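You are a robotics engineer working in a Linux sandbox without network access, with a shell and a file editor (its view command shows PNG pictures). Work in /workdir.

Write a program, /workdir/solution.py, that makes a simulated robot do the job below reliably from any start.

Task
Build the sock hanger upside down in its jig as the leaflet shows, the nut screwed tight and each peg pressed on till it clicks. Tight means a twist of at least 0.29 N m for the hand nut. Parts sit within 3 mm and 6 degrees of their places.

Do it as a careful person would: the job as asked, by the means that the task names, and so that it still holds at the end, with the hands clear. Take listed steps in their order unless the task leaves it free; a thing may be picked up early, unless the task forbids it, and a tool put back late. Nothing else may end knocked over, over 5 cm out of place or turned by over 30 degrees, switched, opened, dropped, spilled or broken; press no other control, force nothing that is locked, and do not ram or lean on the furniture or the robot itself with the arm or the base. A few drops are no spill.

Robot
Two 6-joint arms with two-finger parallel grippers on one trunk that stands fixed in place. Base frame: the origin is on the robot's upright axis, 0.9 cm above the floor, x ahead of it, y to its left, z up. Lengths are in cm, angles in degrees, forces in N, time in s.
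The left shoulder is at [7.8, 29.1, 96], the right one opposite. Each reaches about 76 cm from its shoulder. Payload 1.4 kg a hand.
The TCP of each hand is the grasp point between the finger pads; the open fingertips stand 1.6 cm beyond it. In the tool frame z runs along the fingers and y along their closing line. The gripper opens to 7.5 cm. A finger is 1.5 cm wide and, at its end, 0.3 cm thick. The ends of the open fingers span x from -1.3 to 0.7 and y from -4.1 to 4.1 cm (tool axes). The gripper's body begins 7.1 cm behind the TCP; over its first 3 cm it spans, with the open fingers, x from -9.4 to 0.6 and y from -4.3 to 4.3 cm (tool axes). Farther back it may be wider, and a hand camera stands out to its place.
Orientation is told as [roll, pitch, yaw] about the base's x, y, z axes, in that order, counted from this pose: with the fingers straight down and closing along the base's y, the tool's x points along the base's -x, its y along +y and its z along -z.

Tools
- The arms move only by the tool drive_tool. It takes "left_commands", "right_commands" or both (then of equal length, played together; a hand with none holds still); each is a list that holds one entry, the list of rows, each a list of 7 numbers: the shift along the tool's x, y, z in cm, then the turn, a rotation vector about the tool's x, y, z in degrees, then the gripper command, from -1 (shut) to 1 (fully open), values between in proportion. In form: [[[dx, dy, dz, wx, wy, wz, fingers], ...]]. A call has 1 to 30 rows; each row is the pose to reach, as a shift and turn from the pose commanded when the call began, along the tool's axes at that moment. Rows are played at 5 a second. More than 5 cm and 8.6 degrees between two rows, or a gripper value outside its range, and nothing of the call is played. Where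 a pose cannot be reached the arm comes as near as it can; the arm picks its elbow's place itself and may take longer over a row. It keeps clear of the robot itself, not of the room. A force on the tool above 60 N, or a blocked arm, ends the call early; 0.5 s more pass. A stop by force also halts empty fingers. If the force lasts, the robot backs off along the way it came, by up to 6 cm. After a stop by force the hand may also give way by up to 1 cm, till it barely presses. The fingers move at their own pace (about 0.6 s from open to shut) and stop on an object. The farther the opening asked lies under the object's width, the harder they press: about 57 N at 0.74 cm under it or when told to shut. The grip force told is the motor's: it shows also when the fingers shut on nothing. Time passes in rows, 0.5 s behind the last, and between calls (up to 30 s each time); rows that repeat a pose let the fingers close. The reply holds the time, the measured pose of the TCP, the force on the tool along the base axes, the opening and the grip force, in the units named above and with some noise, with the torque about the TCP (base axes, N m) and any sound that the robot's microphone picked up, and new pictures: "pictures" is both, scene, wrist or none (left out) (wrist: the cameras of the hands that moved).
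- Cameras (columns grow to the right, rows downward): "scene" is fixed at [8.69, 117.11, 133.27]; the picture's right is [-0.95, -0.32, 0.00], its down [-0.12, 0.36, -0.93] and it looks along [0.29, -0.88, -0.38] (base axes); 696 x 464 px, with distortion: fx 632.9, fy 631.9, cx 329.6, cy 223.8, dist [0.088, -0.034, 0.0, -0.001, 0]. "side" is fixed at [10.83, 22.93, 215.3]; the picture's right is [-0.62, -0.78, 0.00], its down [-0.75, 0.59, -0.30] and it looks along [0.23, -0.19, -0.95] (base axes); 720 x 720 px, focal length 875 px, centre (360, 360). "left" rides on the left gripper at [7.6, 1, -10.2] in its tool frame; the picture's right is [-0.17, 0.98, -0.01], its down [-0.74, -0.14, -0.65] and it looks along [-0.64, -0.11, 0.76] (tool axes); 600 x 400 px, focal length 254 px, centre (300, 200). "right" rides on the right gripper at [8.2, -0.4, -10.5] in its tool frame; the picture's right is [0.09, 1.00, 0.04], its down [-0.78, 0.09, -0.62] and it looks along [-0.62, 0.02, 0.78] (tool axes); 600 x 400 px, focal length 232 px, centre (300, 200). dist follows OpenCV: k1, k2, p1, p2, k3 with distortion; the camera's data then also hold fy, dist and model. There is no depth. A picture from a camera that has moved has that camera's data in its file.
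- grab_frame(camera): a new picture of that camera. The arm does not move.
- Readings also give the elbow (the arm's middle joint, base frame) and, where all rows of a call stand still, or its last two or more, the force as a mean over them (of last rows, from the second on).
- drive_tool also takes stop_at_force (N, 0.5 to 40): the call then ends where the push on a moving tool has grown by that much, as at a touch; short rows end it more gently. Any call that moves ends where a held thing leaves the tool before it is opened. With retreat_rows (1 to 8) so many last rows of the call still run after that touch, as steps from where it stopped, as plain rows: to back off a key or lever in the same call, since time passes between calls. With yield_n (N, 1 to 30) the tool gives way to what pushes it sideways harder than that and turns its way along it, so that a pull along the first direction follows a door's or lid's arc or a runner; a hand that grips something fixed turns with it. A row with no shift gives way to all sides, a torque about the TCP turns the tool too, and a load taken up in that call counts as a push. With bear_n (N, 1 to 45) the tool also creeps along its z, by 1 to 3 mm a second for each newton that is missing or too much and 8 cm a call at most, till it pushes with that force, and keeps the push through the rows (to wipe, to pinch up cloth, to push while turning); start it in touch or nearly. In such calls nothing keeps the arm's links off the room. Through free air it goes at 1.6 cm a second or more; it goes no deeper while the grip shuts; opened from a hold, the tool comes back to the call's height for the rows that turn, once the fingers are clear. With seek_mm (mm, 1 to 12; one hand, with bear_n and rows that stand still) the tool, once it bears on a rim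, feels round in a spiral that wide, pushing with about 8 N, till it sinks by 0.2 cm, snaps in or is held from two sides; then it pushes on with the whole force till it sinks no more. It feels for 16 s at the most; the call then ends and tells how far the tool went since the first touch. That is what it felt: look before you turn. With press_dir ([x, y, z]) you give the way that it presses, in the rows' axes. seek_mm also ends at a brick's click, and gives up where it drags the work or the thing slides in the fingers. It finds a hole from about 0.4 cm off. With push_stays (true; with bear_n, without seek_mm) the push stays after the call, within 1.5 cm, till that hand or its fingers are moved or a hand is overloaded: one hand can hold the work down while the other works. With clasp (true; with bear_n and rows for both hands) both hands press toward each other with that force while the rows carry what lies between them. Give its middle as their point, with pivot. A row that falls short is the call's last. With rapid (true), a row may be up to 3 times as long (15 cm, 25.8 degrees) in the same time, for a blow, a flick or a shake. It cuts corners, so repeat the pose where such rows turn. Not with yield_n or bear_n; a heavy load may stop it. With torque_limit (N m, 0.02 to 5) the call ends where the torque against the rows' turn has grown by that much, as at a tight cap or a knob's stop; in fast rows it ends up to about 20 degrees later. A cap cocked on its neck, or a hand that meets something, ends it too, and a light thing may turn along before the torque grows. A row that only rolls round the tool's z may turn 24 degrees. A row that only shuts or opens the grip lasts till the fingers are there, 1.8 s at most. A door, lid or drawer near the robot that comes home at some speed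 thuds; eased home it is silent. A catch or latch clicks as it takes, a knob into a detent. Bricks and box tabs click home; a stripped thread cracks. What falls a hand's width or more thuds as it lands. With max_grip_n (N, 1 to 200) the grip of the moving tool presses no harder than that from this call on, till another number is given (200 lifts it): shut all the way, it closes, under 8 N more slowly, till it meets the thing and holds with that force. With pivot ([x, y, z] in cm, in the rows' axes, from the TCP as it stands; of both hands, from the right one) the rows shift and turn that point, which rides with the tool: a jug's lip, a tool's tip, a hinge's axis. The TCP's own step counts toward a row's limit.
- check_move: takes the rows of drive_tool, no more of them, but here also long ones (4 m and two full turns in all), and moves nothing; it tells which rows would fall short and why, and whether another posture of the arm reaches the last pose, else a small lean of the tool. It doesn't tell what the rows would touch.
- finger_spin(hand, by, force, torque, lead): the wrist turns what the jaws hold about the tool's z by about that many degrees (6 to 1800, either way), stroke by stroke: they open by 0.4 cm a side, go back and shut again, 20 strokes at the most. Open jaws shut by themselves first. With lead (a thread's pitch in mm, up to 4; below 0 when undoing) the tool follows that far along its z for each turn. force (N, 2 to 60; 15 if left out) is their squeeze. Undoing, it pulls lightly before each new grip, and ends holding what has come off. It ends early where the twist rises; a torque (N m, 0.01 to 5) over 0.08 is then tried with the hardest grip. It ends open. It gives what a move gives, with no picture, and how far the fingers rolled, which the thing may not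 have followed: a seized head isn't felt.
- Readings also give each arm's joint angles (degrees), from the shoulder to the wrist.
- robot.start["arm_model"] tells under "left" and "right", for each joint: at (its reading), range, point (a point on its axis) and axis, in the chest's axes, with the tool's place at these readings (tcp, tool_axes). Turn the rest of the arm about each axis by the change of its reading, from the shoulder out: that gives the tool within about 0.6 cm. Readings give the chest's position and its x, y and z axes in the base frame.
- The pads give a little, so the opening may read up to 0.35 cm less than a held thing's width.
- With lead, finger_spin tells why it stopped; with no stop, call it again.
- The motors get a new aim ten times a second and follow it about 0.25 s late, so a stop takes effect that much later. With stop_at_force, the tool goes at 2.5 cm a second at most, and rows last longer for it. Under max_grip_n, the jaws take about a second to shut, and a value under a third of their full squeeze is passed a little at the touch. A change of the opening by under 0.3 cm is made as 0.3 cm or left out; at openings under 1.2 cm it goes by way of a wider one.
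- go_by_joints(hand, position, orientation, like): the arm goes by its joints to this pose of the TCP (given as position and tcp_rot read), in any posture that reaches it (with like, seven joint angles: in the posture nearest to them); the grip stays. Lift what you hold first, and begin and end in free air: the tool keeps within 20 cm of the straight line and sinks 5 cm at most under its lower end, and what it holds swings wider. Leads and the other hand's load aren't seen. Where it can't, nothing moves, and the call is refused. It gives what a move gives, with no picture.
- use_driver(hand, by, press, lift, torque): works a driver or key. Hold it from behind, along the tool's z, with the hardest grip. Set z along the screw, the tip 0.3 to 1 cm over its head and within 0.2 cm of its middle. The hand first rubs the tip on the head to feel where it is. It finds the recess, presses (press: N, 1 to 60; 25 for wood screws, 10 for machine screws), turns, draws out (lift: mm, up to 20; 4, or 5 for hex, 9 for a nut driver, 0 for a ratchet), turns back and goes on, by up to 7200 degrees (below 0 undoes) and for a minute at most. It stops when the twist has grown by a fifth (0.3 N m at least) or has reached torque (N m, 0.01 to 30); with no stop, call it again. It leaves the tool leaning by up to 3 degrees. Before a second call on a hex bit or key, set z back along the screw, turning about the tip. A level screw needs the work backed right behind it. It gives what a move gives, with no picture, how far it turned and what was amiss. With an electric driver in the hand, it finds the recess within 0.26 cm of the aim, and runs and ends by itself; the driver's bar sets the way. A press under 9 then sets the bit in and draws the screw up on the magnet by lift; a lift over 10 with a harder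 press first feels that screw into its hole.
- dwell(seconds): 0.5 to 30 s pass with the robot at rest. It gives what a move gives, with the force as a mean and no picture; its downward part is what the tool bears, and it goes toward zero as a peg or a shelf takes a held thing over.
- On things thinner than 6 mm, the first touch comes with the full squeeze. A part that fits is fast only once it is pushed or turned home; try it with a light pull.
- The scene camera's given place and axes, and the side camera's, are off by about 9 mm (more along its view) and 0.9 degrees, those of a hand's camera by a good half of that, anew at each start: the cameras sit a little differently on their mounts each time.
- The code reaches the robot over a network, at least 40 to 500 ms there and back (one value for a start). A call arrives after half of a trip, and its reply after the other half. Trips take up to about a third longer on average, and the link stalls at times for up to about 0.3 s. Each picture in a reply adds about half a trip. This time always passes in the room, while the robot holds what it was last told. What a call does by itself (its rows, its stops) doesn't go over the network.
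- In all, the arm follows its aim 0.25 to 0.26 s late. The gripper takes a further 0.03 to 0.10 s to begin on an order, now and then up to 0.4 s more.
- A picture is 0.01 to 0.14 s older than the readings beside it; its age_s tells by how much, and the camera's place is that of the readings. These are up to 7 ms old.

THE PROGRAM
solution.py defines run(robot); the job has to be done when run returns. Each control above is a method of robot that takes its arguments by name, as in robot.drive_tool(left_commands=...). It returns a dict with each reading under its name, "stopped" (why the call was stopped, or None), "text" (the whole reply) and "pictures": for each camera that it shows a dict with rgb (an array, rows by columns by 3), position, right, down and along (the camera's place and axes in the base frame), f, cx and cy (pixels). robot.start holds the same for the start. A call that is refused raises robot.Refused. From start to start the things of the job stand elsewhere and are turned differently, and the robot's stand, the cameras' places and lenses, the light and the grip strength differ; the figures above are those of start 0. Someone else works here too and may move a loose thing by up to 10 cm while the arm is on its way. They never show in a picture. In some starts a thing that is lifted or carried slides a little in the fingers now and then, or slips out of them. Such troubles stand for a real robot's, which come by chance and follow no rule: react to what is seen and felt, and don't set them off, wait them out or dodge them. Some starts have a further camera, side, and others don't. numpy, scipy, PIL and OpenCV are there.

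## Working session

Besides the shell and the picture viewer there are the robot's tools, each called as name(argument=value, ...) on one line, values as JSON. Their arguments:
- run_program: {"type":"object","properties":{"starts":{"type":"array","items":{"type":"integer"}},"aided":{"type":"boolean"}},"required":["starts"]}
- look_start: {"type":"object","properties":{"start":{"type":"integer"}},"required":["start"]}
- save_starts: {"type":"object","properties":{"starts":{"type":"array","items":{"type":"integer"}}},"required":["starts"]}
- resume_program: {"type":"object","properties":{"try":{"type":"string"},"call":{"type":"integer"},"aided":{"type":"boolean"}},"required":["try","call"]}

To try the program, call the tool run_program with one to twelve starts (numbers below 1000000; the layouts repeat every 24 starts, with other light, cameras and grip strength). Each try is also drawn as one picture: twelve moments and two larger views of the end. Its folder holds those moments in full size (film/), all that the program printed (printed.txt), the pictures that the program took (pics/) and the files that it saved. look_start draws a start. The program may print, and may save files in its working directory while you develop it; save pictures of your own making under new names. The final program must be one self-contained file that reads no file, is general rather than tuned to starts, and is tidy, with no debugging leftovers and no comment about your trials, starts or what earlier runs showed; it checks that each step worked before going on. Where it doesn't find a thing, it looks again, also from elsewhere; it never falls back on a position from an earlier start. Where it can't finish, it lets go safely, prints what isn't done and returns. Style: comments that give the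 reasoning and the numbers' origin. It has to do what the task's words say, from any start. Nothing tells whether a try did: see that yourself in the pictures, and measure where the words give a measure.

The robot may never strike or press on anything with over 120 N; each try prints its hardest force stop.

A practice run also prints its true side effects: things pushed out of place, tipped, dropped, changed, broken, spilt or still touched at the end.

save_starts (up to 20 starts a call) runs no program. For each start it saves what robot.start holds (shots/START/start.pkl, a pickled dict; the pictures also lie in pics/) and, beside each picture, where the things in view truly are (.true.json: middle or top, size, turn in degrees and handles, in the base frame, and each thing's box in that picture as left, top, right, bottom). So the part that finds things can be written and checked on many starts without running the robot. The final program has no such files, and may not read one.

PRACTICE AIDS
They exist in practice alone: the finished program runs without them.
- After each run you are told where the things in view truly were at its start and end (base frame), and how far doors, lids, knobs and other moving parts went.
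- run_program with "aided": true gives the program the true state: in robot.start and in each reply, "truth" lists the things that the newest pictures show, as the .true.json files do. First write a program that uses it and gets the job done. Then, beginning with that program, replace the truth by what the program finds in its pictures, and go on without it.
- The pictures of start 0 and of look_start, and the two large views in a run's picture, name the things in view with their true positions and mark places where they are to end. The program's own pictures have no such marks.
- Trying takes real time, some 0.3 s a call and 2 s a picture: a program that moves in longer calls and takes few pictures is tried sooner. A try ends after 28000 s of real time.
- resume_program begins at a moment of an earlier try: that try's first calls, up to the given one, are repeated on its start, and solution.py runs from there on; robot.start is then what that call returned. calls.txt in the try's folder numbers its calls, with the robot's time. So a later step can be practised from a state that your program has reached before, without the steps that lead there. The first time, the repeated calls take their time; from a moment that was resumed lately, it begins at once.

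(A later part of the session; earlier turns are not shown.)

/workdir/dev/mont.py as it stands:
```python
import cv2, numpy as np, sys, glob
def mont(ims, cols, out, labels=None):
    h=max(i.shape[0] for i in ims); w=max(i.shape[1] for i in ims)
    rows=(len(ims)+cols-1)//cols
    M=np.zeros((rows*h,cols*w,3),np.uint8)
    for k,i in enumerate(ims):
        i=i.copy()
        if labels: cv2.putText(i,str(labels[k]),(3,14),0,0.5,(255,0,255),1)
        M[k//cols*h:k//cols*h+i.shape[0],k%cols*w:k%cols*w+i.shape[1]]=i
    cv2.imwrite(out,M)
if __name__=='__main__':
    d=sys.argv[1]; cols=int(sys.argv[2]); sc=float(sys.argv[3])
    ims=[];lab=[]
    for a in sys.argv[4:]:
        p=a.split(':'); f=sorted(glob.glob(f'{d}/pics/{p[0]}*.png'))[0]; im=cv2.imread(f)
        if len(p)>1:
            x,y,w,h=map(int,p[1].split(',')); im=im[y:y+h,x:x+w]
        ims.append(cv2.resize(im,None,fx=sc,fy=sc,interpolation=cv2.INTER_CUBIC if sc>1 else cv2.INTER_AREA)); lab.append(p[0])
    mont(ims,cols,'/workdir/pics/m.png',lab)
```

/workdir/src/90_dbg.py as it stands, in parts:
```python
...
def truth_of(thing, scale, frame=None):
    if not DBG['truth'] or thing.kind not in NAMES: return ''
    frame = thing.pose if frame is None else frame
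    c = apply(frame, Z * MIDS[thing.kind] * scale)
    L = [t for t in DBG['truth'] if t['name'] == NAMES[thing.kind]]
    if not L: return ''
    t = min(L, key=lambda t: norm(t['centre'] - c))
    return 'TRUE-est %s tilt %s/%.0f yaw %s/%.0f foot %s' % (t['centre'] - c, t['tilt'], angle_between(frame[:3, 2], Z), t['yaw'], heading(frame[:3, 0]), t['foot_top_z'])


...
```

```bash
cd /workdir && cat src/62_rake.py
```

```text
# ---------------------------------------------------------------------------
# Raking. A part that lies too far out or too tight for the open fingers is
# slid along: with the shut fingertips, or with a loose hanger arm for a stick.
# ---------------------------------------------------------------------------

TIP_RADIUS = 0.7  # of the stick's end; leaning fingertips come to about the same


class Floor:
    """The ground around a part that is to be slid. Places on it are complex numbers, counted from the part's middle."""

    CELL, REACH = 0.5, 36

    def __init__(self, place, part, ground):
        self.middle, cloud = place.middle(part), place.cloud(part)
        self.grid = level_grid(self.middle, self.REACH, self.CELL)
        level = min(place.heights(cloud).max(), PLATE * place.scale)
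        self.middle[2] = place.table + level
        heights = place.heights(self.grid.reshape(-1, 3), ("jig", "board", "leaflet", *PARTS), part)
        free = heights.reshape(self.grid.shape[:2]) < level + 0.5
        self.room = self.CELL * (ndimage.distance_transform_edt(free) - ndimage.distance_transform_edt(~free) + 0.5 - free)
        self.slope = np.tensordot((1j, 1), np.gradient(self.room), 1)
        self.rim = ground[tuple(np.int32(self.grid[..., axis] + 120.5) for axis in (0, 1))]
        # From above, the part counts as a bar with round ends.
        outline = (cloud - self.middle) @ (1, 1j, 0)
        self.axis = np.exp(0.5j * np.angle((outline**2).sum()))
        self.radius = np.ptp((outline / self.axis).imag) / 2
        self.half = max(np.ptp((outline / self.axis).real) / 2 - self.radius, 0)
        self.inertia = np.mean(np.abs(outline)**2)

    def at(self, values, places):
        return ndimage.map_coordinates(values, (np.array([places.imag, places.real]) + self.REACH) / self.CELL, order=1)

    def points(self, places):
        return self.middle + np.stack([places.real, places.imag, 0 * places.real], -1)

    def way_left(self):
        """How far it is from each place, round the walls, to an open one in easy reach; tight passages count longer."""
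        near, *reaches = (norm((self.grid - point)[..., :2]) for point in (self.middle, *MOUNT.values()))
        faults = np.abs(np.minimum(*reaches) - 38) - 11, 4.5 - np.minimum(self.room, self.rim), (4 - near) / 4
        left = 8 * np.maximum(faults, 0).sum(0)
        step = self.CELL * (np.interp(self.room, (0, 0.8, 2.7), (20, 3, 1)) + 5 * (self.rim == 0))
        for _ in range(100):
            straight, slant = (cv2.erode(left, cv2.getStructuringElement(form, (3, 3))) for form in (cv2.MORPH_CROSS, cv2.MORPH_RECT))
            left = np.min([left, straight + step, slant + math.sqrt(2) * step], 0)
        return left

    def nearest(self, tip, middle, axis):
        return middle + axis * np.clip(((tip - middle) / axis).real, -self.half, self.half)

    def slide(self, tip, way):
        """Push the part slowly, in thought, from where tips touch it; yields its spine every 2 mm, and whether it has jammed."""
        middle, axis, jammed = 0 * tip, self.axis + 0 * tip, False

        def shove(point, normal, force, depth):
            lever = np.conj(point - middle)
            spin = (lever * force).imag / self.inertia
            amount = np.maximum(depth, 0) / ((force / normal).real + (lever * normal).imag * spin)
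            return middle + amount * force, axis * np.exp(1j * amount * spin)

        while True:
            tip = tip + 0.2 * way
            gap = self.nearest(tip, middle, axis) - tip
            normal, depth = np.exp(1j * np.angle(gap)), self.radius + TIP_RADIUS - np.abs(gap)
            jammed = jammed | (depth > 0.6) | (self.at(self.room, tip) < TIP_RADIUS)
            force = normal * np.exp(1j * np.clip(np.angle(way / normal), -0.35, 0.35))  # within the cone of friction
            middle, axis = shove(tip + normal * TIP_RADIUS, normal, force, depth)
            for along in np.linspace(-self.half, self.half, 5):
                point = middle + axis * along
                normal = np.exp(1j * np.angle(self.at(self.slope, point)))
                middle, axis = shove(point, normal, normal, self.radius - self.at(self.room, point))
            yield np.array([middle - axis * self.half, middle, middle + axis * self.half]), jammed

    def strokes(self):
        """The strokes that bring the part on: their starts, their ends, and their mean gains if they stray by 4 mm."""
        way, share, stray = np.meshgrid(np.exp(1j * RAD * np.arange(0, 360, 20)), np.linspace(-0.75, 0.75, 7), (0, -0.4, 0.4))
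        aside = 1j * way * (share * (self.half * np.abs((self.axis / way).imag) + self.radius) + stray)
        line = aside + np.multiply.outer(np.arange(-10, 10, 0.1), way)
        touching = np.abs(self.nearest(line, 0, self.axis) - line) < self.radius + TIP_RADIUS
        touch, left = np.take_along_axis(line, touching.argmax(0)[None], 0)[0], self.way_left()
        before = self.at(left, self.axis * self.half * np.arange(-1, 2)).mean()
        found = []
        for steps, (spine, jammed) in zip(range(1, 41), self.slide(touch, way)):
            for run_up in (0.6, 2.5) if steps in (12, 24, 40) else ():  # leaning fingers need the longer one
                gain = np.where(jammed, -10, before - self.at(left, spine).mean(0)).mean(-1) - 0.1 * run_up
                start, end = ((touch + way * length)[..., 0] for length in (-run_up, 0.2 * steps))
                good = (gain > 0.5) & (self.at(self.room, start) > TIP_RADIUS)
                found.append((self.points(start[good]), self.points(end[good]), gain[good]))
        return [np.concatenate(column) for column in zip(*found)]


# A hand takes its tool from the pose start along shift; or else it first has to make the carry fetch, to get a stick.
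Stroke = collections.namedtuple("Stroke", "cost hand start shift fetch")


class Raker(Planner):
    def stroke_with(self, hand, load, starts, ends, gains):
        """The best of these strokes for a hand with shut fingers, or with a stick and its pose in the tool; or None.

        The fingers needn't close level for it, so the tool may roll its camera aside and lean far out.
        """
        place, tip = self.place, SHUT_TIP
        if load:
            tip = np.array(sorted(apply(load[1], load[0].shape.corners[0] * place.scale), key=norm)[4:])
        axes = np.array([tool_axes(heading(starts[0] - MOUNT[hand.side]) + swivel, tilt) @ turn(Z * roll) for swivel, tilt, roll in
                         itertools.product(range(-45, 46, 15), (0, 20, 35, 44, 52, 60, 70), range(-100, 101, 25))])
        tools = np.array([pose((*-corners.mean(0)[:2], -corners[:, 2].min()), turned) for turned in axes for corners in [tip @ turned.T]])
        tools = np.tile(tools, (2, len(starts), 1, 1, 1))
        tools[..., :3, 3] += np.array([starts, ends])[:, :, None]
        room = joint_room(hand.model.links_for(tools)).min(0)
        costs = np.where(room < 2, np.inf, 8 / np.clip(room, 2, 25)) + 3 * (1 + axes[:, 2] @ unit(tip.mean(0)))
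        costs += [[self.mistrust[hand, heading(shift) // 45] - 3 * math.sqrt(gain)] for shift, gain in zip(ends - starts, gains)]
        unchecked, dislike, obstacles = np.ones(costs.shape, bool), np.zeros(costs.shape), place.obstacles(hand, load and load[0])
        for _ in range(1500):
            best = np.unravel_index((costs + unchecked * dislike).argmin(), costs.shape)
            start, shift = tools[0][best], (ends - starts)[best[0]]
            if costs[best] > 8:
                break
            if not unchecked[best]:
                return Stroke(costs[best], hand, start, shift, None)
            gap = 2 * ARM_HALF_WIDTH * bool(load)
            costs[best] += self.cost_of(hand, nudged(start, Z * 0.5), [gap], obstacles, load) / 2
            for share in (1, 0.66, 0.33):
                if costs[best] < math.inf:
                    fixed = [thing for thing in obstacles if thing.mounted or thing.kind not in PARTS]
                    costs[best] += self.cost_of(hand, nudged(start, shift * share + Z * 0.5), [gap], fixed, load) / 6
            unchecked[best] = False
            dislike[best[0]] += 0.1  # so the search spreads over other strokes and other leans
            dislike[:, best[1]] += 0.1
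        return None

    def stroke_for(self, part):
        """The next stroke that rakes a part in, or None."""
        place, options = self.place, []
        floor = Floor(place, part, self.free_table(()))
        strokes = floor.strokes()
        if not strokes[0].size:
            return None
        for hand in [hand for hand in place.hands if hand.held] or place.hands:
            options.append(self.stroke_with(hand, hand.load, *strokes))
            fetches = [self.plan(stick, (), True, wielder=hand) for stick in place.loose("teal") if stick is not part and not hand.held]
            fetch = min(filter(None, fetches), key=lambda leg: leg.cost, default=None)
            stroke = fetch and self.stroke_with(hand, (fetch.part, inverse(STICK_GRASPS[-1].tool)), *strokes)  # the shortest hold
            if stroke:
                options.append(stroke._replace(cost=stroke.cost + 1 + fetch.cost / 6 + self.mistrust[hand], fetch=fetch))
        dbg("RAKE?", part.material, floor.middle, [(s.hand.side[0], round(s.cost, 1), s.shift[:2].round(1), s.fetch and round(s.fetch.cost)) for s in options if s])  #DBG
        return min(filter(None, options), key=lambda stroke: stroke.cost, default=None)
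```

```bash
cd /workdir && cat dev/v.py; ls dev; python dev/v.py 3 0.5 044_30 217 220 221 222 228 231 240 242 246
```

```text
import sys,cv2,glob; sys.path.insert(0,'/workdir/dev')
from mont import mont
# v.py cols scale run:idx[:x,y,w,h] ...   (crop in the picture's own pixels)
cols=int(sys.argv[1]); sc=float(sys.argv[2]); ims=[];lab=[];run=None;crop=None
for a in sys.argv[3:]:
    if '_' in a: run=glob.glob(f'/workdir/runs/*{a.replace("_","_start")}')[0]; continue
    if ',' in a: crop=[2*int(v) for v in a.split(',')]; continue
    im=cv2.imread(f'{run}/v/{int(a):03d}.jpg')
    if crop: x,y,w,h=crop; im=im[y:y+h,x:x+w]
    ims.append(cv2.resize(im,None,fx=sc/2,fy=sc/2,interpolation=cv2.INTER_CUBIC if sc>2 else cv2.INTER_AREA)); lab.append(run[-11:]+' '+a)
mont(ims,cols,'/workdir/pics/m.png',lab)
alltruth.pkl
base0.py
base1.py
blk.py
brief.py
build.py
callof.sh
ck.py
dims.json
dims.py
dims_it.py
exp1.py
exp1_run.py
exp2.py
exp3.py
exp4.py
exp5.py
exp6.py
exp7.py
exp8.py
exp_truth.py
explore1.py
finger_ba.py
fitcal.py
leads.py
lib.py
mont.py
offline.py
ortho.py
pegs.py
plans.sh
plot.py
ready.py
resume.py
resume2.py
run1.py
showlog.py
span.sh
story.sh
sub.py
t_brute.py
t_find.py
t_fingers.py
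t_plan.py
t_stick.py
t_touch.py
unpick.py
v.py
```

View /workdir/pics/m.png

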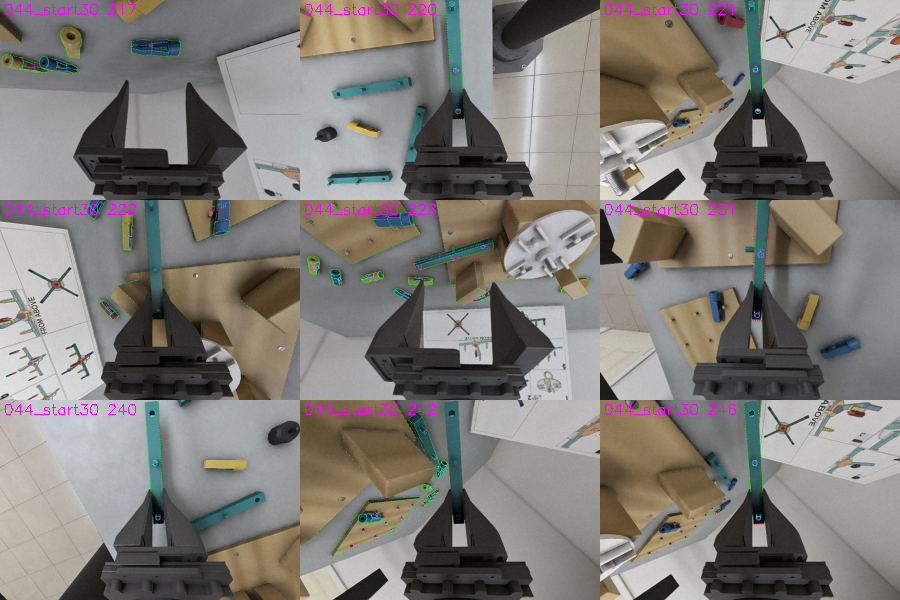

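```bash
cd /workdir && python dev/v.py 2 1.2 044_30 220 221 222 223; awk '/^   \. t/{t=substr($2,2)+0} t>=236 && t<=289' runs/044_start30/dbg.txt | grep -v "pulse want" | sed 's/TRUE-est/T/g; s/  */ /g; s/\[ /[/g' | cut -c1-190 | grep -v " peg \| jig \| hub \| board " | head -50
```

```text
 . t236.1 l pulse<settle<pick [37.73 20.88 76.16] lag [0.1 -0. -0.1 0.1 0. 0.1] F [0.0, -0.8, -0.6] gap 2.76 
 at grasp err [0.03 -0.02 -0. ] T [0.15 0.37 0.18] tilt 0/0 yaw -97.0/-98 foot [74.4, 76.4]
 . t237.5 l grip<shut<pick [37.74 20.88 76.17] lag [0.1 -0.1 -0. -0.1 -0. 0. ] F [0.1, -1.4, 1.2] gap 1.43 
 . t239.1 l move<pick [37.65 20.89 79.3 ] lag [0. -2.1 -0.8 1.4 0. -0.1] F [-0.8, -1.0, -5.0] gap 1.43 
 v220 arm teal sup 1.00 out 309 shown 0.66 sur 0.9 [-0.05 -0.01 -0.07 0.06 -0.58 -0.52 -0. ]
 v220 arm teal sup 1.00 out 305 shown 0.66 sur 0.9 [-0.06 0. -0.07 -0.12 -0.05 -0.51 -0. ]
 v220 arm teal sup 1.00 out 305 shown 0.66 sur 0.8 [-0.06 0. -0.07 -0.12 -0.09 -0.51 0. ]
 v220 arm teal sup 1.00 out 309 shown 0.66 sur 0.9 [-0.05 -0.01 -0.07 0.06 -0.58 -0.52 -0. ]
 lifted gap 1.43 T [0.2 0.29 0.3 ] tilt 0/1 yaw -97.0/-97 foot [77.5, 79.6]
RAKE? red [68.76 -8.75 74.23] [('l', -5.2, array([-5.2, -9.1]), None)]
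 . t245.9 l travel<stroke [51.14 11.19 98.42] lag [-0.4 1. -0.7 -2.1 -1.1 1.8] F [-13.9, 2.5, -4.1] gap 1.41 
 . t250.9 l travel<stroke [63.16 -6.88 86.01] lag [-0. 1.6 0.2 -1.7 -0.3 0.6] F [2.6, 0.0, 2.9] gap 1.41 
 v221 arm teal sup 0.39 out 304 shown 0.66 sur 1.7 [-0.03 -0.01 -0.03 -0.15 0.3 -0.21 -0. ]
 v221 arm teal sup 0.39 out 310 shown 0.66 sur 1.8 [-0. 0.18 -0.06 -1.25 0.34 -0.93 -0. ]
 v221 arm teal sup 0.39 out 319 shown 0.62 sur 1.3 [0.01 0.51 -0.02 -0.4 0.04 0.5 -0. ]
 v221 arm teal sup 0.39 out 304 shown 0.66 sur 1.7 [-0.03 -0.01 -0.03 -0.15 0.3 -0.21 -0. ]
SETBACK the arm sits oddly in the fingers
 . t252.1 l relax<recover<persist [63.34 -6.9 86.24] lag [-0. -0.2 -0.3 0.7 -0.2 0.1] F [5.7, -3.1, -0.2] gap 1.41 
 . t253.7 l move<recover [63.45 -7.01 90.28] lag [0. -1.9 -1.2 2.1 -0.1 0.1] F [-1.7, 1.3, -3.7] gap 1.41 
 . t258.9 l travel<lay_down [49.65 -5.78 98.55] lag [-0.6 1.6 -1.2 1.3 1.4 -2.2] F [-14.2, 8.3, -5.8] gap 1.41 
 . t263.9 l travel<lay_down [54.21 -11.37 81.57] lag [-0.1 4.9 -1.7 -3.6 1.1 -1.9] F [-14.0, 10.0, 8.4] gap 1.41 
 ARRIVED off by [-3.11 -0.79 2.5 ] tight 0.0
 review blue [63.68 -28.07 74.99] w 0.07 [(1.0, 0.79), (0.89, 0.54)] trust 2.0 bias 0.30
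 review blue [45.98 -19.97 75.72] w 0.27 [(0.95, 0.67), (0.62, 0.45)] trust 2.0 bias 0.30
 review yellow [59.52 -21.82 74.9 ] w 0.98 [(0.92, 0.71), (0.8, 0.51)] trust 2.0 bias 0.30
 review orange [69.42 13.01 74.58] w 0.00 [(0.0, 0.0)] trust 2.0 bias 0.00
 review red [68.77 -8.76 74.96] w 0.67 [(0.97, 0.75), (0.87, 0.53)] trust 2.0 bias 0.30
 prove orange [48.13 -4.88 75.36] sup 0.00 shown 0.65 out 112 sur 0.5
 prove orange [49.11 -3.14 75.58] sup 0.07 shown 0.24 out 46 sur 2.0
 . t266.7 l move<lay_down [54.17 -11.45 81.51] lag [-0.3 8. -0.6 -7. 2.1 -1.5] F [-13.8, 10.8, 19.4] gap 1.4 
 . t269.2 l move<settle [54.17 -11.45 81.51] lag [-0.3 7.8 -0.6 -6.8 2.1 -1.3] F [-16.7, 12.0, 18.9] gap 1.4 
 . t270.5 l relax<let_go<lay_down [54.08 -11.41 81.68] lag [-0. 0.1 -0.1 -0.6 0.3 -0.2] F [9.4, -6.3, 1.8] gap 1.4 
 . t277.3 l grip<let_go<lay_down [53.77 -11.27 81.66] lag [-0.1 0.2 -0.1 -1.1 0.5 -2.8] F [1.7, -1.3, 2.1] gap 2.02 
 . t278.9 l move<let_go [53.4 -11.05 85.51] lag [-0. -1.5 -1.1 1.7 0.1 -0.3] F [2.5, -1.2, -3.4] gap 2.71 
 review teal [52.18 17.26 74.98] w 0.00 [(0.0, 0.0), (0.0, 0.0)] trust 2.0 bias 0.21
 review blue [63.73 -28.12 74.98] w 0.37 [(0.98, 0.79), (0.86, 0.51)] trust 2.0 bias 0.30
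 review blue [45.9 -19.94 75.74] w 0.66 [(0.93, 0.76), (0.68, 0.47)] trust 2.0 bias 0.30
 review teal [53.83 -15.51 75.86] w 0.48 [(0.39, 0.56), (0.39, 0.6)] trust -0.7 bias 0.24
 review yellow [59.61 -21.82 74.9 ] w 0.72 [(0.98, 0.75), (0.92, 0.6)] trust 2.0 bias 0.30
 review orange [69.43 13.01 74.58] w 0.00 [(0.0, 0.0)] trust 2.0 bias 0.00
 review red [68.8 -8.61 74.93] w 0.53 [(0.97, 0.68), (0.93, 0.59)] trust 2.0 bias 0.30
 prove teal [53.44 -13.84 75.78] sup 0.81 shown 0.73 out 213 sur 3.0
 review teal [53.44 -13.84 75.92] w 0.50 [(0.86, 0.66), (0.76, 0.54)] trust 0.5 bias 0.00
 v223 arm teal sup 0.80 out 231 shown 0.79 sur 2.2 [0.09 -0.01 -0.19 -0.09 -4.66 -0.62 -0. ]
 UNSEEN after laying T [-0.63 2.72 0.21] tilt 90/5 yaw -82.0/-97 foot [75.3, 76.8]
 . t281.5 l grip<lay_down<recover [53.5 -10.95 85.4 ] lag [-0. -1.6 -1.1 1.5 0.1 -0.4] F [-1.4, 1.3, 0.6] gap 7.47 
 review teal [52.18 17.26 74.98] w 0.00 [(0.0, 0.0), (0.0, 0.0)] trust 2.0 bias 0.21
 review blue [63.73 -28.15 74.99] w 0.35 [(0.99, 0.76), (0.85, 0.53)] trust 2.0 bias 0.30
 review blue [45.85 -19.9 75.84] w 0.66 [(0.96, 0.7), (0.66, 0.48)] trust 2.0 bias 0.30
 review yellow [59.59 -21.81 74.9 ] w 0.72 [(0.92, 0.71), (0.84, 0.58)] trust 2.0 bias 0.30
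```

View /workdir/pics/m.png

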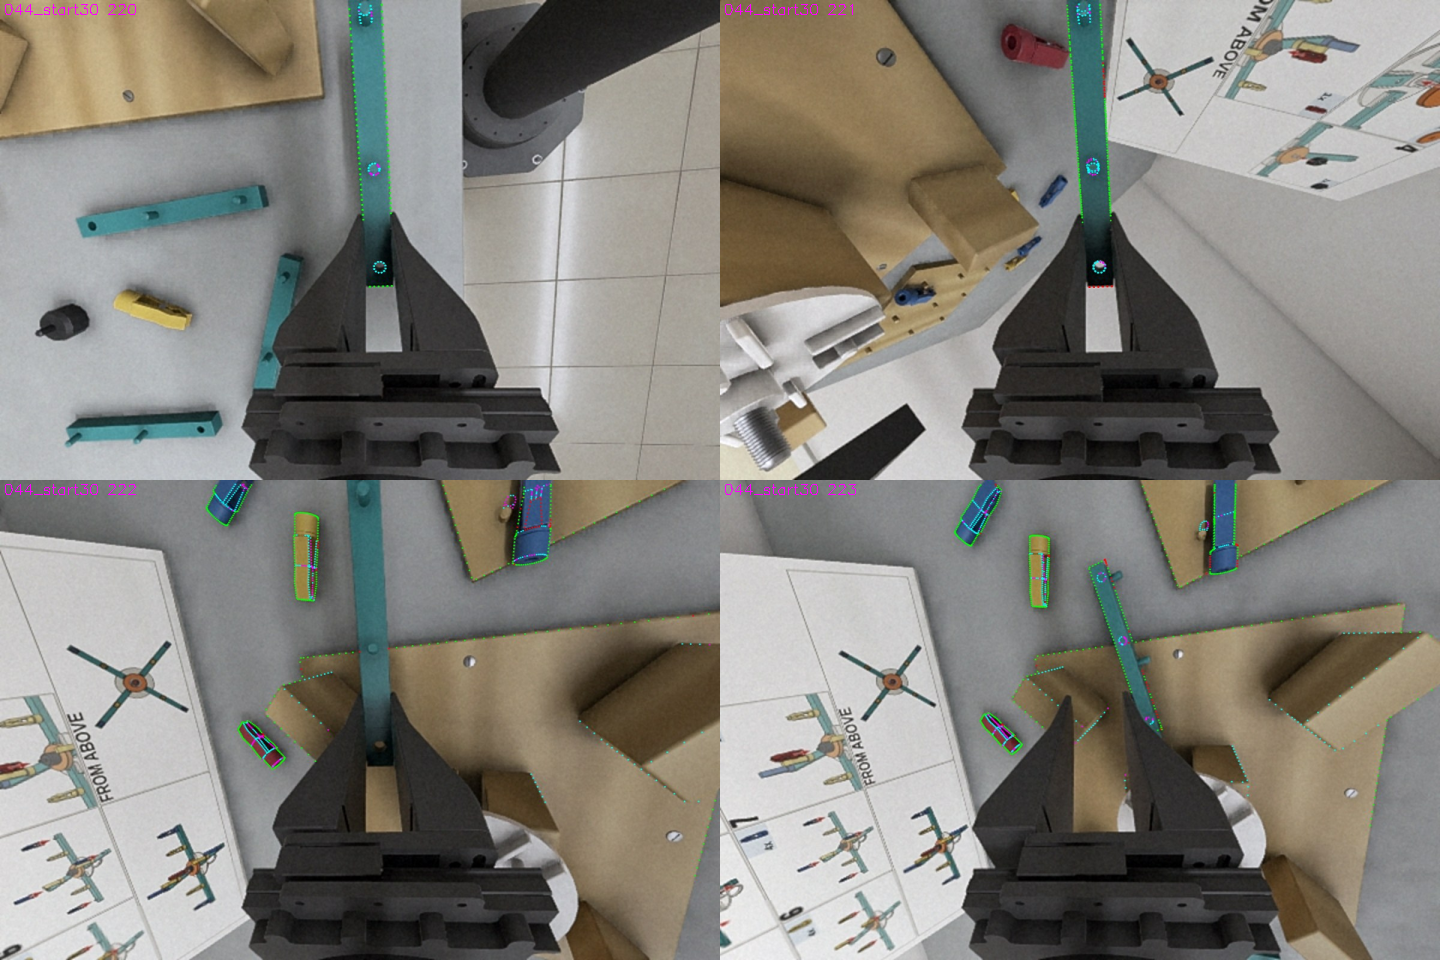

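```bash
cd /workdir && cat src/60_plan.py
```

```text
# ---------------------------------------------------------------------------
# Planning. The arms reach far only with the fingers leaning outward, and a
# lying peg has to end upright, so one grip often can't take a part to its
# seat. Then the part is laid on a free spot and gripped anew, by either hand.
# ---------------------------------------------------------------------------

PAD = np.array([(x, 0, z) for z in np.arange(-0.5, 1.6, 0.1) for x in np.arange(0.5, -0.7 + 0.845 * (z - 1.58), -0.1)])
PAD_LENGTH = 2.6  # of a finger, level, as far as it comes down beside a part
SPARE = 1.3  # the fingers open this much wider than a part
# A lying peg's level frame (x toward its jaws, z up) in its own, where x is the side that is up.
LYING = pose(axes=np.array([Z, -Y, X]).T)
ALL_ROUND = range(0, 360, 15)
# How the fingers may come down askew on a part: turned about the upright, and leaning sideways.
SKEWS = {kind: list(itertools.product(yaws, leans)) for kind, yaws, leans in (
    ("arm", range(-40, 41, 20), [0]), ("peg", range(-50, 51, 10), (-15, 0, 15)), ("disc", ALL_ROUND, [0]), ("nut", ALL_ROUND, [0]))}


class Grasp:
    """A tool pose in a part's frame, with the pads' patch between two heights centred on x.

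    The pads turn the part till their closing line has only those of the part's axes in it that square names.
    """

    def __init__(self, x, low, high, yaw, tilt, width, cost, final=True, square=(1, 1, 0), frame=np.eye(4)):
        axes = tool_axes(yaw, tilt)
        pad = PAD @ axes.T
        lift = low - pad[:, 2].min() + 0.08
        middle = pad[pad[:, 2] + lift < high].mean(0)
        self.pinch, self.from_pinch = frame @ pose(X * x), pose((-middle[0], -middle[1], lift), axes)
        self.tool = self.pinch @ self.from_pinch
        self.yaw, self.tilt, self.width, self.final, self.square = yaw, tilt, width, final, square
        self.cost = cost + 0.4 * ((tilt - 10) / 40)**2
        self.label = (x, low, yaw, tilt)  #DBG

    def askew(self, kind, yaw, lean):
        """For fingers that come down askew: the tool's pose, the part's width between them, and the added cost.

        A long part swings round as they shut. Of leaning fingers, the lower one is to stand on the floor.
        """
        span, cost = self.width, 0.0
        if kind in ("arm", "peg") and (yaw or lean):
            span = (span + PAD_LENGTH * math.sin(abs(yaw) * RAD)) / math.cos(yaw * RAD)
            cost = (abs(yaw) / 12)**1.6 * (1 + (kind == "arm")) + abs(lean) / 4 if self.yaw % 180 == 0 else math.inf
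        lift = max((span + SPARE + 0.6) / 2 * math.sin(abs(lean) * RAD) - 0.35, 0)
        return self.pinch @ pose(Z * lift, turn(Z * yaw) @ turn(X * lean)) @ self.from_pinch, span, cost


def grasps_for(kind):
    tilts = (-32, -24, -12, 0, 12, 24, 34, 44)
    if kind == "arm":
        body = [Grasp(x, 0.22, ARM_HEIGHT, yaw, tilt, 2 * ARM_HALF_WIDTH, cost + 0.3 * (yaw != 0), abs(x) < 3, Y)
                for x, cost in ((-2.4, 0), (0.6, 0.7), (-4.2, 1.5), (3.6, 1.5)) for yaw in (0, 180) for tilt in tilts]
        return body + [Grasp(ARM_STUDS["yellow"], ARM_HEIGHT + 0.15, ARM_HEIGHT + STUD_HEIGHT, yaw, tilt, 2 * STUD_RADIUS, 6, False)
                       for yaw in (-120, -90, -60, 60, 90, 120) for tilt in (20, 32, 44)]
    if kind == "peg":
        across = [Grasp(x, low, 0.6, yaw, tilt, 2 * PEG_RADIUS, cost, low < -0.3 and x > 2.5, frame=LYING)
                  for x, low, cost in ((2.85, -0.47, 0), (3.7, -0.42, 1.0), (0.8, -0.55, 2.0), (2.6, 0.15, 6.0))
                  for yaw in (0, 180) for tilt in tilts + (-38, 48)]
        return across + [Grasp(PEG_LENGTH / 2, -0.32, 0.4, yaw + off, tilt, PEG_LENGTH, 3 + abs(off) / 5, False, (1, 1, 1), LYING)
                         for yaw in (90, -90) for off in (0, -15, 15) for tilt in (-20, 0, 20, 34, 44)]
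    width, high = (2 * DISC_RADIUS, DISC_HEIGHT) if kind == "disc" else (2 * NUT_RADIUS, 1.3)
    return [Grasp(0, 0.2 if kind == "disc" else 0.3, high, 0, tilt, width, 0) for tilt in tilts]


GRASPS = {kind: grasps_for(kind) for kind in PARTS}
# Held by its end so, an arm stands out ahead on the camera's side, and hangs upright from a tool that leans far out.
STICK_GRASPS = [grasp for grasp in GRASPS["arm"] if not grasp.final and grasp.tilt < -20 and inverse(grasp.tool)[0, 3] > 0]


@functools.lru_cache
def approaches(kind):
    """The tool poses, widths and costs of Grasp.askew, as tables by skew and grasp."""
    table = [[grasp.askew(kind, *skew) for grasp in GRASPS[kind]] for skew in SKEWS[kind]]
    return [np.array([[entry[k] for entry in row] for row in table]) for k in range(3)]


def bearing(part):
    """The frame that a loose part's grasps refer to: its own, but a peg's roll is left out."""
    if part.kind != "peg":
        return part.pose
    along = part.pose[:3, 2]
    level = unit(np.cross(along, Z))
    return pose(part.position, np.array([np.cross(level, along), level, along]).T)


# One carry: a hand grips a part and takes it to the tool pose end: on a seat, on the table if seat is None, and
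# nowhere if end is None too. Of the cost of the part's whole way, risk is the share of this first grip.
Leg = collections.namedtuple("Leg", "cost risk hand part grasp skew end seat")


class Seat:
    """A part's place on the thing that carries it."""

    def __init__(self, base, frame):
        self.base, self.frame, self.part = base, frame, None
        self.fast = self.tried = False  # whether the part is home for good, and whether that has been tried

    def pose(self, scale):
        return self.base.pose @ pose(self.frame[:3, 3] * scale, self.frame[:3, :3])


class Planner:
    REGRIP = 4.0  # the cost of laying a part down on the way

    def __init__(self, place):
        self.place = place
        self.mistrust = collections.Counter()  # added costs of what has failed lately

    def free_table(self, things):
        """A map, in centimetres with the robot in its middle, of the room to these things and the known ground's rim."""
        free = np.zeros((240, 240), np.uint8)
        cv2.fillConvexPoly(free, cv2.convexHull(np.int32(self.place.ground + 120.5)), 1)
        free = cv2.dilate(free, np.ones((3, 3), np.uint8))
        for thing in things:
            for corners in thing.shape.corners:
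                cv2.fillConvexPoly(free, cv2.convexHull(np.int32(apply(thing.pose, corners * self.place.scale)[:, :2] + 120.5)), 0)
        return cv2.distanceTransform(free, cv2.DIST_L2, 5).T

    def spots(self, part):
        """Poses on the bare table, with their costs."""
        place = self.place
        free = self.free_table(thing for thing in place.things if thing is not part)
        rest = {"peg": turn(Y * 3) @ LYING[:3, :3].T}.get(part.kind, np.eye(3))
        grid = np.array(list(itertools.product(range(20, 70, 4), range(-68, 69, 4))))
        frames, costs = [], []
        for yaw in range(0, 360, 30):
            axes = turn(Z * yaw) @ rest
            points = CLOUDS[part.kind] * place.scale @ axes.T
            origins = grid - points[:, :2].mean(0)
            cells = np.int32(origins[:, None] + points[:, :2] + 120.5)
            for origin, room in zip(origins, free[cells[..., 0], cells[..., 1]].min(1)):
                if room > 1.9:
                    frames.append(pose((*origin, place.table - points[:, 2].min()), axes))
                    costs.append(4 / min(room, 7))
        return frames, costs

    def cost_of(self, hand, tool, gaps, obstacles, load=None):
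        """The cost of coming down on a pose from above with the first gap between the fingers, and of the others there."""
        worst = 0.0
        for rise, gap in [(0, gap) for gap in gaps] + [(1.5, gaps[0]), (3.5, gaps[0])]:
            links = hand.model.links_for(nudged(tool, Z * rise))
            if joint_room(hand.model.joints_for(links)) < 2:
                return math.inf
            worst = max(worst, self.place.cost_at(hand, links, min(gap, hand.OPEN), obstacles, load))
            if worst >= CLASH:
                return math.inf
        return worst

    def spot_for(self, hand):
        """A pose of the tool that lays the held part on the table, however it sits in the fingers."""
        part = hand.held
        frames, costs = self.spots(part)
        grip = inverse(part.frame)
        if part.kind == "peg":  # any side of it may be up
            grip = pose(axes=turn(-Z * heading(-grip[:3, 2]))) @ grip
        tools = np.reshape(frames, (-1, 4, 4)) @ grip
        room = joint_room(hand.model.links_for(tools))
        order = np.argsort(costs + 6 / np.clip(room, 0.01, 25) + norm(tools[:, :3, 3] - part.position) / 40)[:40]
        totals = [self.cost_of(hand, tools[k], [hand.gap + SPARE], self.place.obstacles(hand)) + rank / 20 for rank, k in enumerate(order)]
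        return tools[order[np.argmin(totals)]]

    def roofed(self, part, ghosts):
        """Whether a part would catch on the hanger if it were lifted straight up."""
        place = self.place
        above = place.cloud(part) * (1, 1, 0) + Z * place.hub.position[2]
        return any(thing.shape.distances(apply(inverse(thing.pose), above) / place.scale, 1).min() < 0.3
                   for thing in (*place.things, *ghosts) if thing.mounted)

    def plan(self, part, seats, relays, ghosts=(), direct=True, wielder=None):
        """The first leg of the cheapest way to one of the seats, or into the hand that is to wield it as a stick; or None.

        Costs start as reach alone; the costly check for room is made only for what lies on the best way so far.
        """
        place, kind = self.place, part.kind
        grasps, skews = GRASPS[kind], SKEWS[kind]
        grips = list(itertools.product(place.hands, grasps))
        lying = nudged(bearing(part), Z * max(place.table - place.cloud(part)[:, 2].min(), 0))  # whatever the estimate's error
        goals = [(seat, seat.pose(place.scale) @ pose(axes=turn(Z * yaw))) for seat in seats for yaw in ((0,) if kind == "arm" else ALL_ROUND)]
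        goals = goals or [(None, lying)]
        spots, spot_costs = self.spots(part) if relays else ([], [])
        # One row for each skew at the start, then for each goal, then for each spot; one column for each grip.
        starts, spans, tolls = approaches(kind)
        ends = np.array([frame for _, frame in goals] + spots)[:, None] @ np.array([grasp.tool for grasp in grasps])
        tools = np.concatenate([lying @ starts, ends])
        is_start, is_goal, is_spot = np.split(np.arange(len(tools)), (len(skews), len(skews) + len(goals)))
        links = np.concatenate([hand.model.links_for(tools) for hand in place.hands], 1)
        room = joint_room(links)
        costs = np.where(room < 2, np.inf, 6 / np.clip(room, 2, 25) + 1.5 * ramp(np.abs(links[..., 4]), 45, 80))
        costs += [(grasp.cost + self.mistrust[hand, grasp.yaw, grasp.tilt]) / 2 for hand, grasp in grips]
        costs[is_start] += np.tile(tolls, 2) + 10 * self.roofed(part, ghosts)
        costs[is_goal] += [0 if grasp.final else np.inf for _, grasp in grips]
        costs[is_spot] += np.reshape(spot_costs, (-1, 1))
        unchecked, haste = np.ones(costs.shape, bool), 0.5
        if wielder:
            costs[is_goal] = [0 if hand is wielder and grasp in STICK_GRASPS else np.inf for hand, grasp in grips]
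            unchecked[is_goal] = False
        for _ in range(2500):
            # The longer the search, the more it favours what it has checked already.
            way = self.cheapest(costs + unchecked * haste, is_start, is_goal, is_spot, direct)
            if way is None:
                return None
            fresh = [step for step in way if unchecked[step]]
            if not fresh:
                (start, grip), (end, _) = way[:2]
                hand, grasp = grips[grip]
                total = sum(costs[step] for step in way) + self.REGRIP * (len(way) / 2 - 1)
                seat = goals[end - len(skews)][0] if len(way) == 2 else None
                tool = None if wielder and len(way) == 2 else tools[end, grip % len(grasps)]
                return Leg(total, costs[start, grip], hand, part, grasp, skews[start], tool, seat)
            for row, grip in fresh:
                hand, grasp = grips[grip]
                span = spans[row, grip % len(grasps)] if row in is_start else grasp.width
                obstacles = place.obstacles(hand, part) + ([] if row in is_goal else list(ghosts))
                gaps = span * place.scale + SPARE, grasp.width * place.scale
                costs[row, grip] += self.cost_of(hand, tools[row, grip % len(grasps)], gaps, obstacles)
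                unchecked[row, grip] = False
                if costs[row, grip] == math.inf:
                    break
            else:
                haste += 0.05
        return None

    def cheapest(self, costs, starts, goals, spots, direct):
        """The cheapest chain of (row, grip) pairs from a start to a goal, with up to three regrips."""
        grips = np.arange(costs.shape[1])
        first, last = starts[costs[starts].argmin(0)], goals[costs[goals].argmin(0)]
        to_go, stages, best, way = costs[last, grips], [], math.inf, None
        for regrips in range(4 if len(spots) else 1):
            if regrips:
                onward = costs[spots] + to_go
                via = costs[spots] + onward.min(1)[:, None] + self.REGRIP
                to_go = via.min(0)
                stages.insert(0, (via.argmin(0), onward.argmin(1)))
            totals = costs[first, grips] + to_go
            if totals.min() < best and (regrips or direct):
                best, grip = totals.min(), totals.argmin()
                way = [(first[grip], grip)]
                for spot_of, grip_of in stages:
                    spot = spot_of[grip]
                    way += [(spots[spot], grip), (spots[spot], grip_of[spot])]
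                    grip = grip_of[spot]
                way.append((last[grip], grip))
        return way
```

```bash
cd /workdir && cat src/30_vision.py
```

```text
# ---------------------------------------------------------------------------
# Pictures and colours
# ---------------------------------------------------------------------------

# Hue (degrees), its spread between lightings, and saturation of each material after white balance.
COLOURS = {"teal": (174, 24, 0.58), "blue": (219, 17, 0.6), "yellow": (52, 10, 0.72),
           "red": (2, 15, 0.72), "orange": (25, 12, 0.68), "wood": (31, 16, 0.46)}


def hsv(rgb):
    """Hue in degrees, saturation (damped in the dark, where it is mostly grain) and value."""
    hue, saturation, value = cv2.split(cv2.cvtColor(rgb, cv2.COLOR_RGB2HSV))
    return hue, saturation * value / (value + 6), value


def angle_gap(a, b):
    return (a - b + 180) % 360 - 180


def likeness(rgb, material, tint=None):
    """How much each pixel looks like a material, 0 to 1; tint is its hue and saturation, once seen."""
    hue, saturation, value = hsv(rgb)
    if material == "dark":
        return np.interp(value, (15, 45, 150), (1, 0.68, 0)) * ramp(saturation, 0.6, 0.25)
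    if material == "print":  # many thin dark lines on a pale ground
        ground = cv2.morphologyEx(value, cv2.MORPH_CLOSE, np.ones((5, 5), np.uint8))
        return ramp(cv2.blur(np.float32((value < 0.85 * ground) & (ground > 80)), (25, 25)), 0.01, 0.07)
    if material == "white":
        return ramp(value, 70, 220) * ramp(saturation, 0.35, 0.12)
    mean, spread, full = COLOURS[material]
    if tint is not None:
        mean, spread, full = tint[0], 0.7 * spread, tint[1]
    return ramp(np.abs(angle_gap(hue, mean)), 1.9 * spread, 0.8 * spread) * ramp(saturation, 0.35 * full, 0.85 * full)


class Picture:
    """A hand camera's picture, white-balanced. Its camera looks along its z; x is right and y down."""

    def __init__(self, data, gains, model):
        rgb = np.ascontiguousarray(data["rgb"])
        self.focal = np.array([data["f"], data.get("fy", data["f"])], float)
        self.centre = np.array([data["cx"], data["cy"]]) - 0.5  # pixel middles lie at whole numbers here
        if np.any(data.get("dist", 0)):
            matrix = np.array([[self.focal[0], 0, self.centre[0]], [0, self.focal[1], self.centre[1]], [0, 0, 1]])
            rgb = cv2.undistort(rgb, matrix, np.asarray(data["dist"], float))
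        self.rgb = rgb.astype(np.float32) * np.float32(gains)
        self.size = np.array(rgb.shape[1::-1])
        self.pose, self.joints, self.hidden = model.camera, model.joints, None

    def project(self, points):
        """Pixels and depths of points in the room."""
        local = apply(inverse(self.pose), points)
        return local[..., :2] / np.maximum(local[..., 2:], 0.5) * self.focal + self.centre, local[..., 2]

    def contains(self, points, border=3):
        pixels, depth = self.project(points)
        return (depth > 2) & (pixels > border).all(-1) & (pixels < self.size - 1 - border).all(-1)

    def on_level(self, pixels, height):
        """Where the rays through pixels meet a level plane."""
        flat = (np.asarray(pixels, float) - self.centre) / self.focal
        rays = np.concatenate([flat, np.ones_like(flat[..., :1])], -1) @ self.pose[:3, :3].T
        return self.pose[:3, 3] + rays * (height - self.pose[2, 3]) / np.minimum(rays[..., 2:], -0.02)

    def sample(self, pixels):
        """Colours at a two-dimensional array of pixels."""
        return cv2.remap(self.rgb, pixels.astype(np.float32), None, cv2.INTER_LINEAR, borderMode=cv2.BORDER_REPLICATE)

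    def mask(self, things, scale, grow=0):
        """The pixels that things cover."""
        out = np.zeros(self.rgb.shape[:2], np.uint8)
        for thing in things:
            frame, size = thing.pose, scale if thing.scales else 1.0
            for corners in thing.shape.corners:
                pixels, depth = self.project(apply(frame, corners * size))
                if depth.max() > 2:
                    hull = cv2.convexHull(np.round(np.clip(pixels, -9000, 9000) * 8).astype(np.int32))
                    cv2.fillConvexPoly(out, hull, 1, shift=3)
        return (cv2.dilate(out, np.ones((2 * grow + 1,) * 2, np.uint8)) if grow else out) > 0


def white_balance(rgb):
    """Channel gains that make the commonest pale colour, the table's grey, neutral."""
    pixels = cv2.blur(rgb, (5, 5))[::4, ::4].reshape(-1, 3).astype(float)
    pixels = pixels[(pixels.min(1) > 30) & (pixels.max(1) < 245)]
    cast = np.log(pixels) - np.log(pixels).mean(1, keepdims=True)
    centre = np.zeros(3)
    for radius in (0.3, 0.2, 0.12, 0.08, 0.06, 0.06):
        near = norm(cast - centre) < radius
        if near.any():
            centre = np.median(cast[near], 0)
    return np.exp(-centre)


# ---------------------------------------------------------------------------
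# Things, and fitting their edges in a picture
# ---------------------------------------------------------------------------

class Thing:
    """A shape with a pose: in the room, or in the tool's frame while a hand holds it."""

    def __init__(self, kind, shape, material, frame, holder=None, scales=True):
        self.kind, self.shape, self.material = kind, shape, material
        self.frame, self.holder, self.scales = frame, holder, scales
        self.slot = None  # its rows in the estimator
        self.tints = {}  # its colour as each camera sees it
        self.mounted = False
        self.trust = self.bias = 0.0  # the evidence that it is there, and that it lies this way round

    @property
    def pose(self):
        return self.frame if self.holder is None else self.holder.pose @ self.frame

    @property
    def position(self):
        return self.pose[:3, 3]


class Fit:
    """A thing's model pulled onto the edges in a picture.

    The unknowns are seven: shift, turn and change of size, with the covariance prior. The result is
    their best value (change), the picture's own evidence on them (information, pull), and the share
    of the expected outline that was really found (support). Merit also counts the inner edges, and how closely.
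    """

    STEP = 0.5  # pixels between the samples across an edge

    def __init__(self, picture, thing, scale, prior, others, tint, guess):
        self.picture, self.thing, self.tint = picture, thing, tint
        self.start, self.size = thing.pose, scale if thing.scales else 1.0
        self.others = [(other.shape, inverse(other.pose), scale if other.scales else 1.0) for other in others]
        self.stiffness = np.linalg.inv(prior + 1e-9 * np.eye(7))
        self.change = np.append(guess, np.zeros(7 - len(guess)))
        self.support = self.merit = self.outline = self.surprise = self.shown = 0.0
        if not self.choose_edges(False):
            return
        slopes = self.edge_geometry()[2]
        doubt = np.sqrt(np.median(((slopes @ prior) * slopes).sum(1)))
        if doubt > 1.2:
            self.slide(min(3 * doubt + 1, 30))
        for reach in (6, 4, 3, 2, 1.5) if doubt > 1.2 else (3.5, 2, 1.5):
            if not self.choose_edges(reach <= 2):
                self.support = self.merit = 0.0
                return
            self.settle(reach)
        self.surprise = math.sqrt(self.change @ self.stiffness @ self.change)

    @property
    def pose(self):
        return nudged(self.start, self.change[:3], self.change[3:6])

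    def choose_edges(self, with_folds):
        """Pick the edge samples that the camera sees; tells whether there are enough of them."""
        shape, frame, size, picture = self.thing.shape, self.pose, self.size + self.change[6], self.picture
        camera = picture.pose[:3, 3]
        eye = apply(inverse(frame), camera) / size
        sight = unit(eye - shape.points)
        facing_a, facing_b = (shape.face_a * sight).sum(1), (shape.face_b * sight).sum(1)
        outer = (facing_a > 0) != (facing_b > 0)
        inner = (np.minimum(facing_a, facing_b) > 0.2) & (shape.is_sharp | shape.is_rim) & with_folds
        chosen = np.flatnonzero(outer | inner)
        whole = shape.lengths[outer].sum()
        chosen = chosen[picture.contains(apply(frame, shape.points[chosen] * size))]
        points, outer = shape.points[chosen], outer[chosen]
        across = np.cross(shape.tangents[chosen], sight[chosen])
        pixel = norm(eye - points) / picture.focal[0]
        spans = shape.lengths[chosen] * norm(across) / pixel
        across = unit(across)
        across *= np.where(((shape.face_a + shape.face_b)[chosen] * across).sum(1) < 0, -1, 1)[:, None]
        beside = across * 1.5 * pixel[:, None]
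        seen = ~shape.hides(eye, points + 0.2 * beside * outer[:, None])
        # An outline with more of the same thing behind it is only a fold, without a change of colour.
        border = outer & ~shape.hides(eye, eye + 3 * (points + beside - eye))
        whole -= shape.lengths[chosen][outer & ~(seen & border)].sum()
        seen &= border | with_folds
        probes = apply(frame, np.vstack([points + beside, points - beside]) * size)
        probes += 0.25 * unit(camera - probes)  # what the thing rests on doesn't hide it
        for other, into, other_size in self.others:
            covered = other.hides(apply(into, camera) / other_size, apply(into, probes) / other_size)
            seen &= ~covered.reshape(2, -1).any(0)
        self.points, self.across, self.border = points[seen], across[seen], border[seen]
        self.tangents, self.spans = shape.tangents[chosen][seen], np.minimum(spans[seen], 12)
        self.outline = self.spans[self.border].sum()
        self.shown = shape.lengths[chosen][seen & border].sum() / max(whole, 1e-6)
        return self.border.sum() >= 8 and self.outline > 15

    def edge_geometry(self):
        """The samples' pixels, outward normals, and motion along those per unit of each unknown."""
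        picture, frame = self.picture, self.pose
        levers = self.points @ frame[:3, :3].T * (self.size + self.change[6])
        world = frame[:3, 3] + levers
        pixels, depth = picture.project(world)
        along = picture.project(world + 0.01 * self.tangents @ frame[:3, :3].T)[0] - pixels
        outward = picture.project(world + 0.01 * self.across @ frame[:3, :3].T)[0] - pixels
        normals = unit(along[:, ::-1] * (1, -1))
        normals *= np.where((normals * outward).sum(1) < 0, -1, 1)[:, None]
        local = np.column_stack([normals * picture.focal, -(normals * (pixels - picture.centre)).sum(1)])
        by_shift = local / depth[:, None] @ picture.pose[:3, :3].T
        by_size = (by_shift * levers).sum(1) / self.size
        return pixels, normals, np.column_stack([by_shift, np.cross(levers, by_shift) * RAD, by_size])

    def edge_scores(self, pixels, normals, reach):
        """Along each normal: offsets, the contrast there, and how much it looks like this thing's edge."""
        pad = 4
        count = int(reach / self.STEP) + pad
        offsets = np.arange(-count, count + 1) * self.STEP
        lines = pixels[:, None] + offsets[:, None] * normals[:, None]
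        aside = normals[:, None, ::-1] * (0.8, -0.8)
        colours = sum(self.picture.sample(lines + k * aside) for k in (-1, 0, 1)) / 3
        contrast = norm(colours[:, pad + 1:1 - pad] - colours[:, pad - 1:-1 - pad])
        like = likeness(colours, self.thing.material, self.tint)
        inside, outside = like[:, :-2 * pad], like[:, 2 * pad:]
        fitting = np.where(self.border[:, None], ramp(inside - outside, 0.05, 0.5), np.maximum(inside, outside))
        return offsets[pad:-pad], contrast, fitting * contrast / (contrast + 12)

    def slide(self, reach):
        """Try every shift in the picture's plane: the way out of a poor first guess."""
        pixels, normals, slopes = self.edge_geometry()
        offsets, _, scores = self.edge_scores(pixels, normals, reach + 1)
        scores = ndimage.gaussian_filter1d(ndimage.maximum_filter1d(scores, 3, 1), 1.5, 1)
        grid = np.arange(-int(reach), int(reach) + 1)
        shifts = np.array(list(itertools.product(grid, grid)))
        shifts = shifts[norm(shifts) <= reach]
        columns = np.round((shifts @ normals.T - offsets[0]) / self.STEP).astype(int)
        totals = scores[np.arange(len(normals)), columns] @ self.spans * (1 - 0.2 * (norm(shifts) / reach)**2)
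        wanted = normals @ shifts[totals.argmax()]
        self.change += np.linalg.solve(slopes.T @ slopes / len(slopes) + self.stiffness, slopes.T @ wanted / len(slopes))

    def settle(self, reach):
        """Find the best edge within reach of each sample and move the model there, ignoring strays."""
        pixels, normals, slopes = self.edge_geometry()
        offsets, contrast, scores = self.edge_scores(pixels, normals, reach + 1.5)
        rows = np.arange(len(pixels))[:, None]
        peaks = contrast >= ndimage.maximum_filter1d(contrast, 3, 1)
        scores = scores * peaks * (np.abs(offsets) <= reach) * (1 - 0.4 * (offsets / reach)**2)
        best = np.clip(scores.argmax(1), 3, len(offsets) - 4)[:, None]
        window = best + np.arange(-3, 4)
        mass = np.maximum(contrast[rows, window] - 0.6 * contrast[rows, best], 1e-6)
        misses = (mass * offsets[window]).sum(1) / mass.sum(1)
        found = ramp(scores[rows, best][:, 0], 0.08, 0.35)
        # Neighbouring samples err alike, so an edge counts once in 5 pixels, at 0.45 pixels of scatter.
        weights = found * self.spans / 5 / 0.45**2 * np.where(self.border, 1.0, 0.5)
        weights *= min(1, 600 / self.spans.sum())
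        # Three further unknowns take up what no pose explains: blur that fattens the outline, and a shift.
        design = np.column_stack([slopes, self.border, normals])
        wanted = misses + slopes @ self.change
        fattening = 0.25 if self.thing.holder is None or self.thing.slot is None else 1.0  # a held part errs alike each time
        loose = np.diag([0.0] * 7 + [1 / fattening**2, 1 / 0.12**2, 1 / 0.12**2])
        held = loose + np.pad(self.stiffness, (0, 3))
        left = misses
        for width in (reach, 0.6 * reach, 0.4 * reach):
            trust = weights / (1 + (left / width)**2)**2
            normal, right = design.T @ (design * trust[:, None]), design.T @ (trust * wanted)
            solution = np.linalg.solve(normal + held, right)
            left = wanted - design @ solution
        self.change = solution[:7]
        share = normal[:7, 7:] @ np.linalg.inv((normal + loose)[7:, 7:])
        self.information, self.pull = normal[:7, :7] - share @ normal[7:, :7], right[:7] - share @ right[7:]
        hits = (found > 0.4) & (np.abs(left) < 1.0)
        # A long part fits along its sides anywhere, so the direction with the least outline has its own say.
        spans = self.spans * self.border
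        weakest = spans * (normals @ np.linalg.eigh(normals.T @ (normals * spans[:, None]))[1][:, 0])**2
        self.support = min(spans @ hits / self.outline, (weakest @ hits + 1) / (weakest.sum() + 2) + 0.35)
        self.merit = (found * np.exp(-(left / 0.8)**2)) @ self.spans / self.spans.sum()
        self.inside = (pixels - 2.5 * normals)[self.border & hits]
        self.dbg = (pixels, normals, misses, left, found, trust, hits)  #DBG
        self.dbg2 = (wanted, design)  #DBG
```

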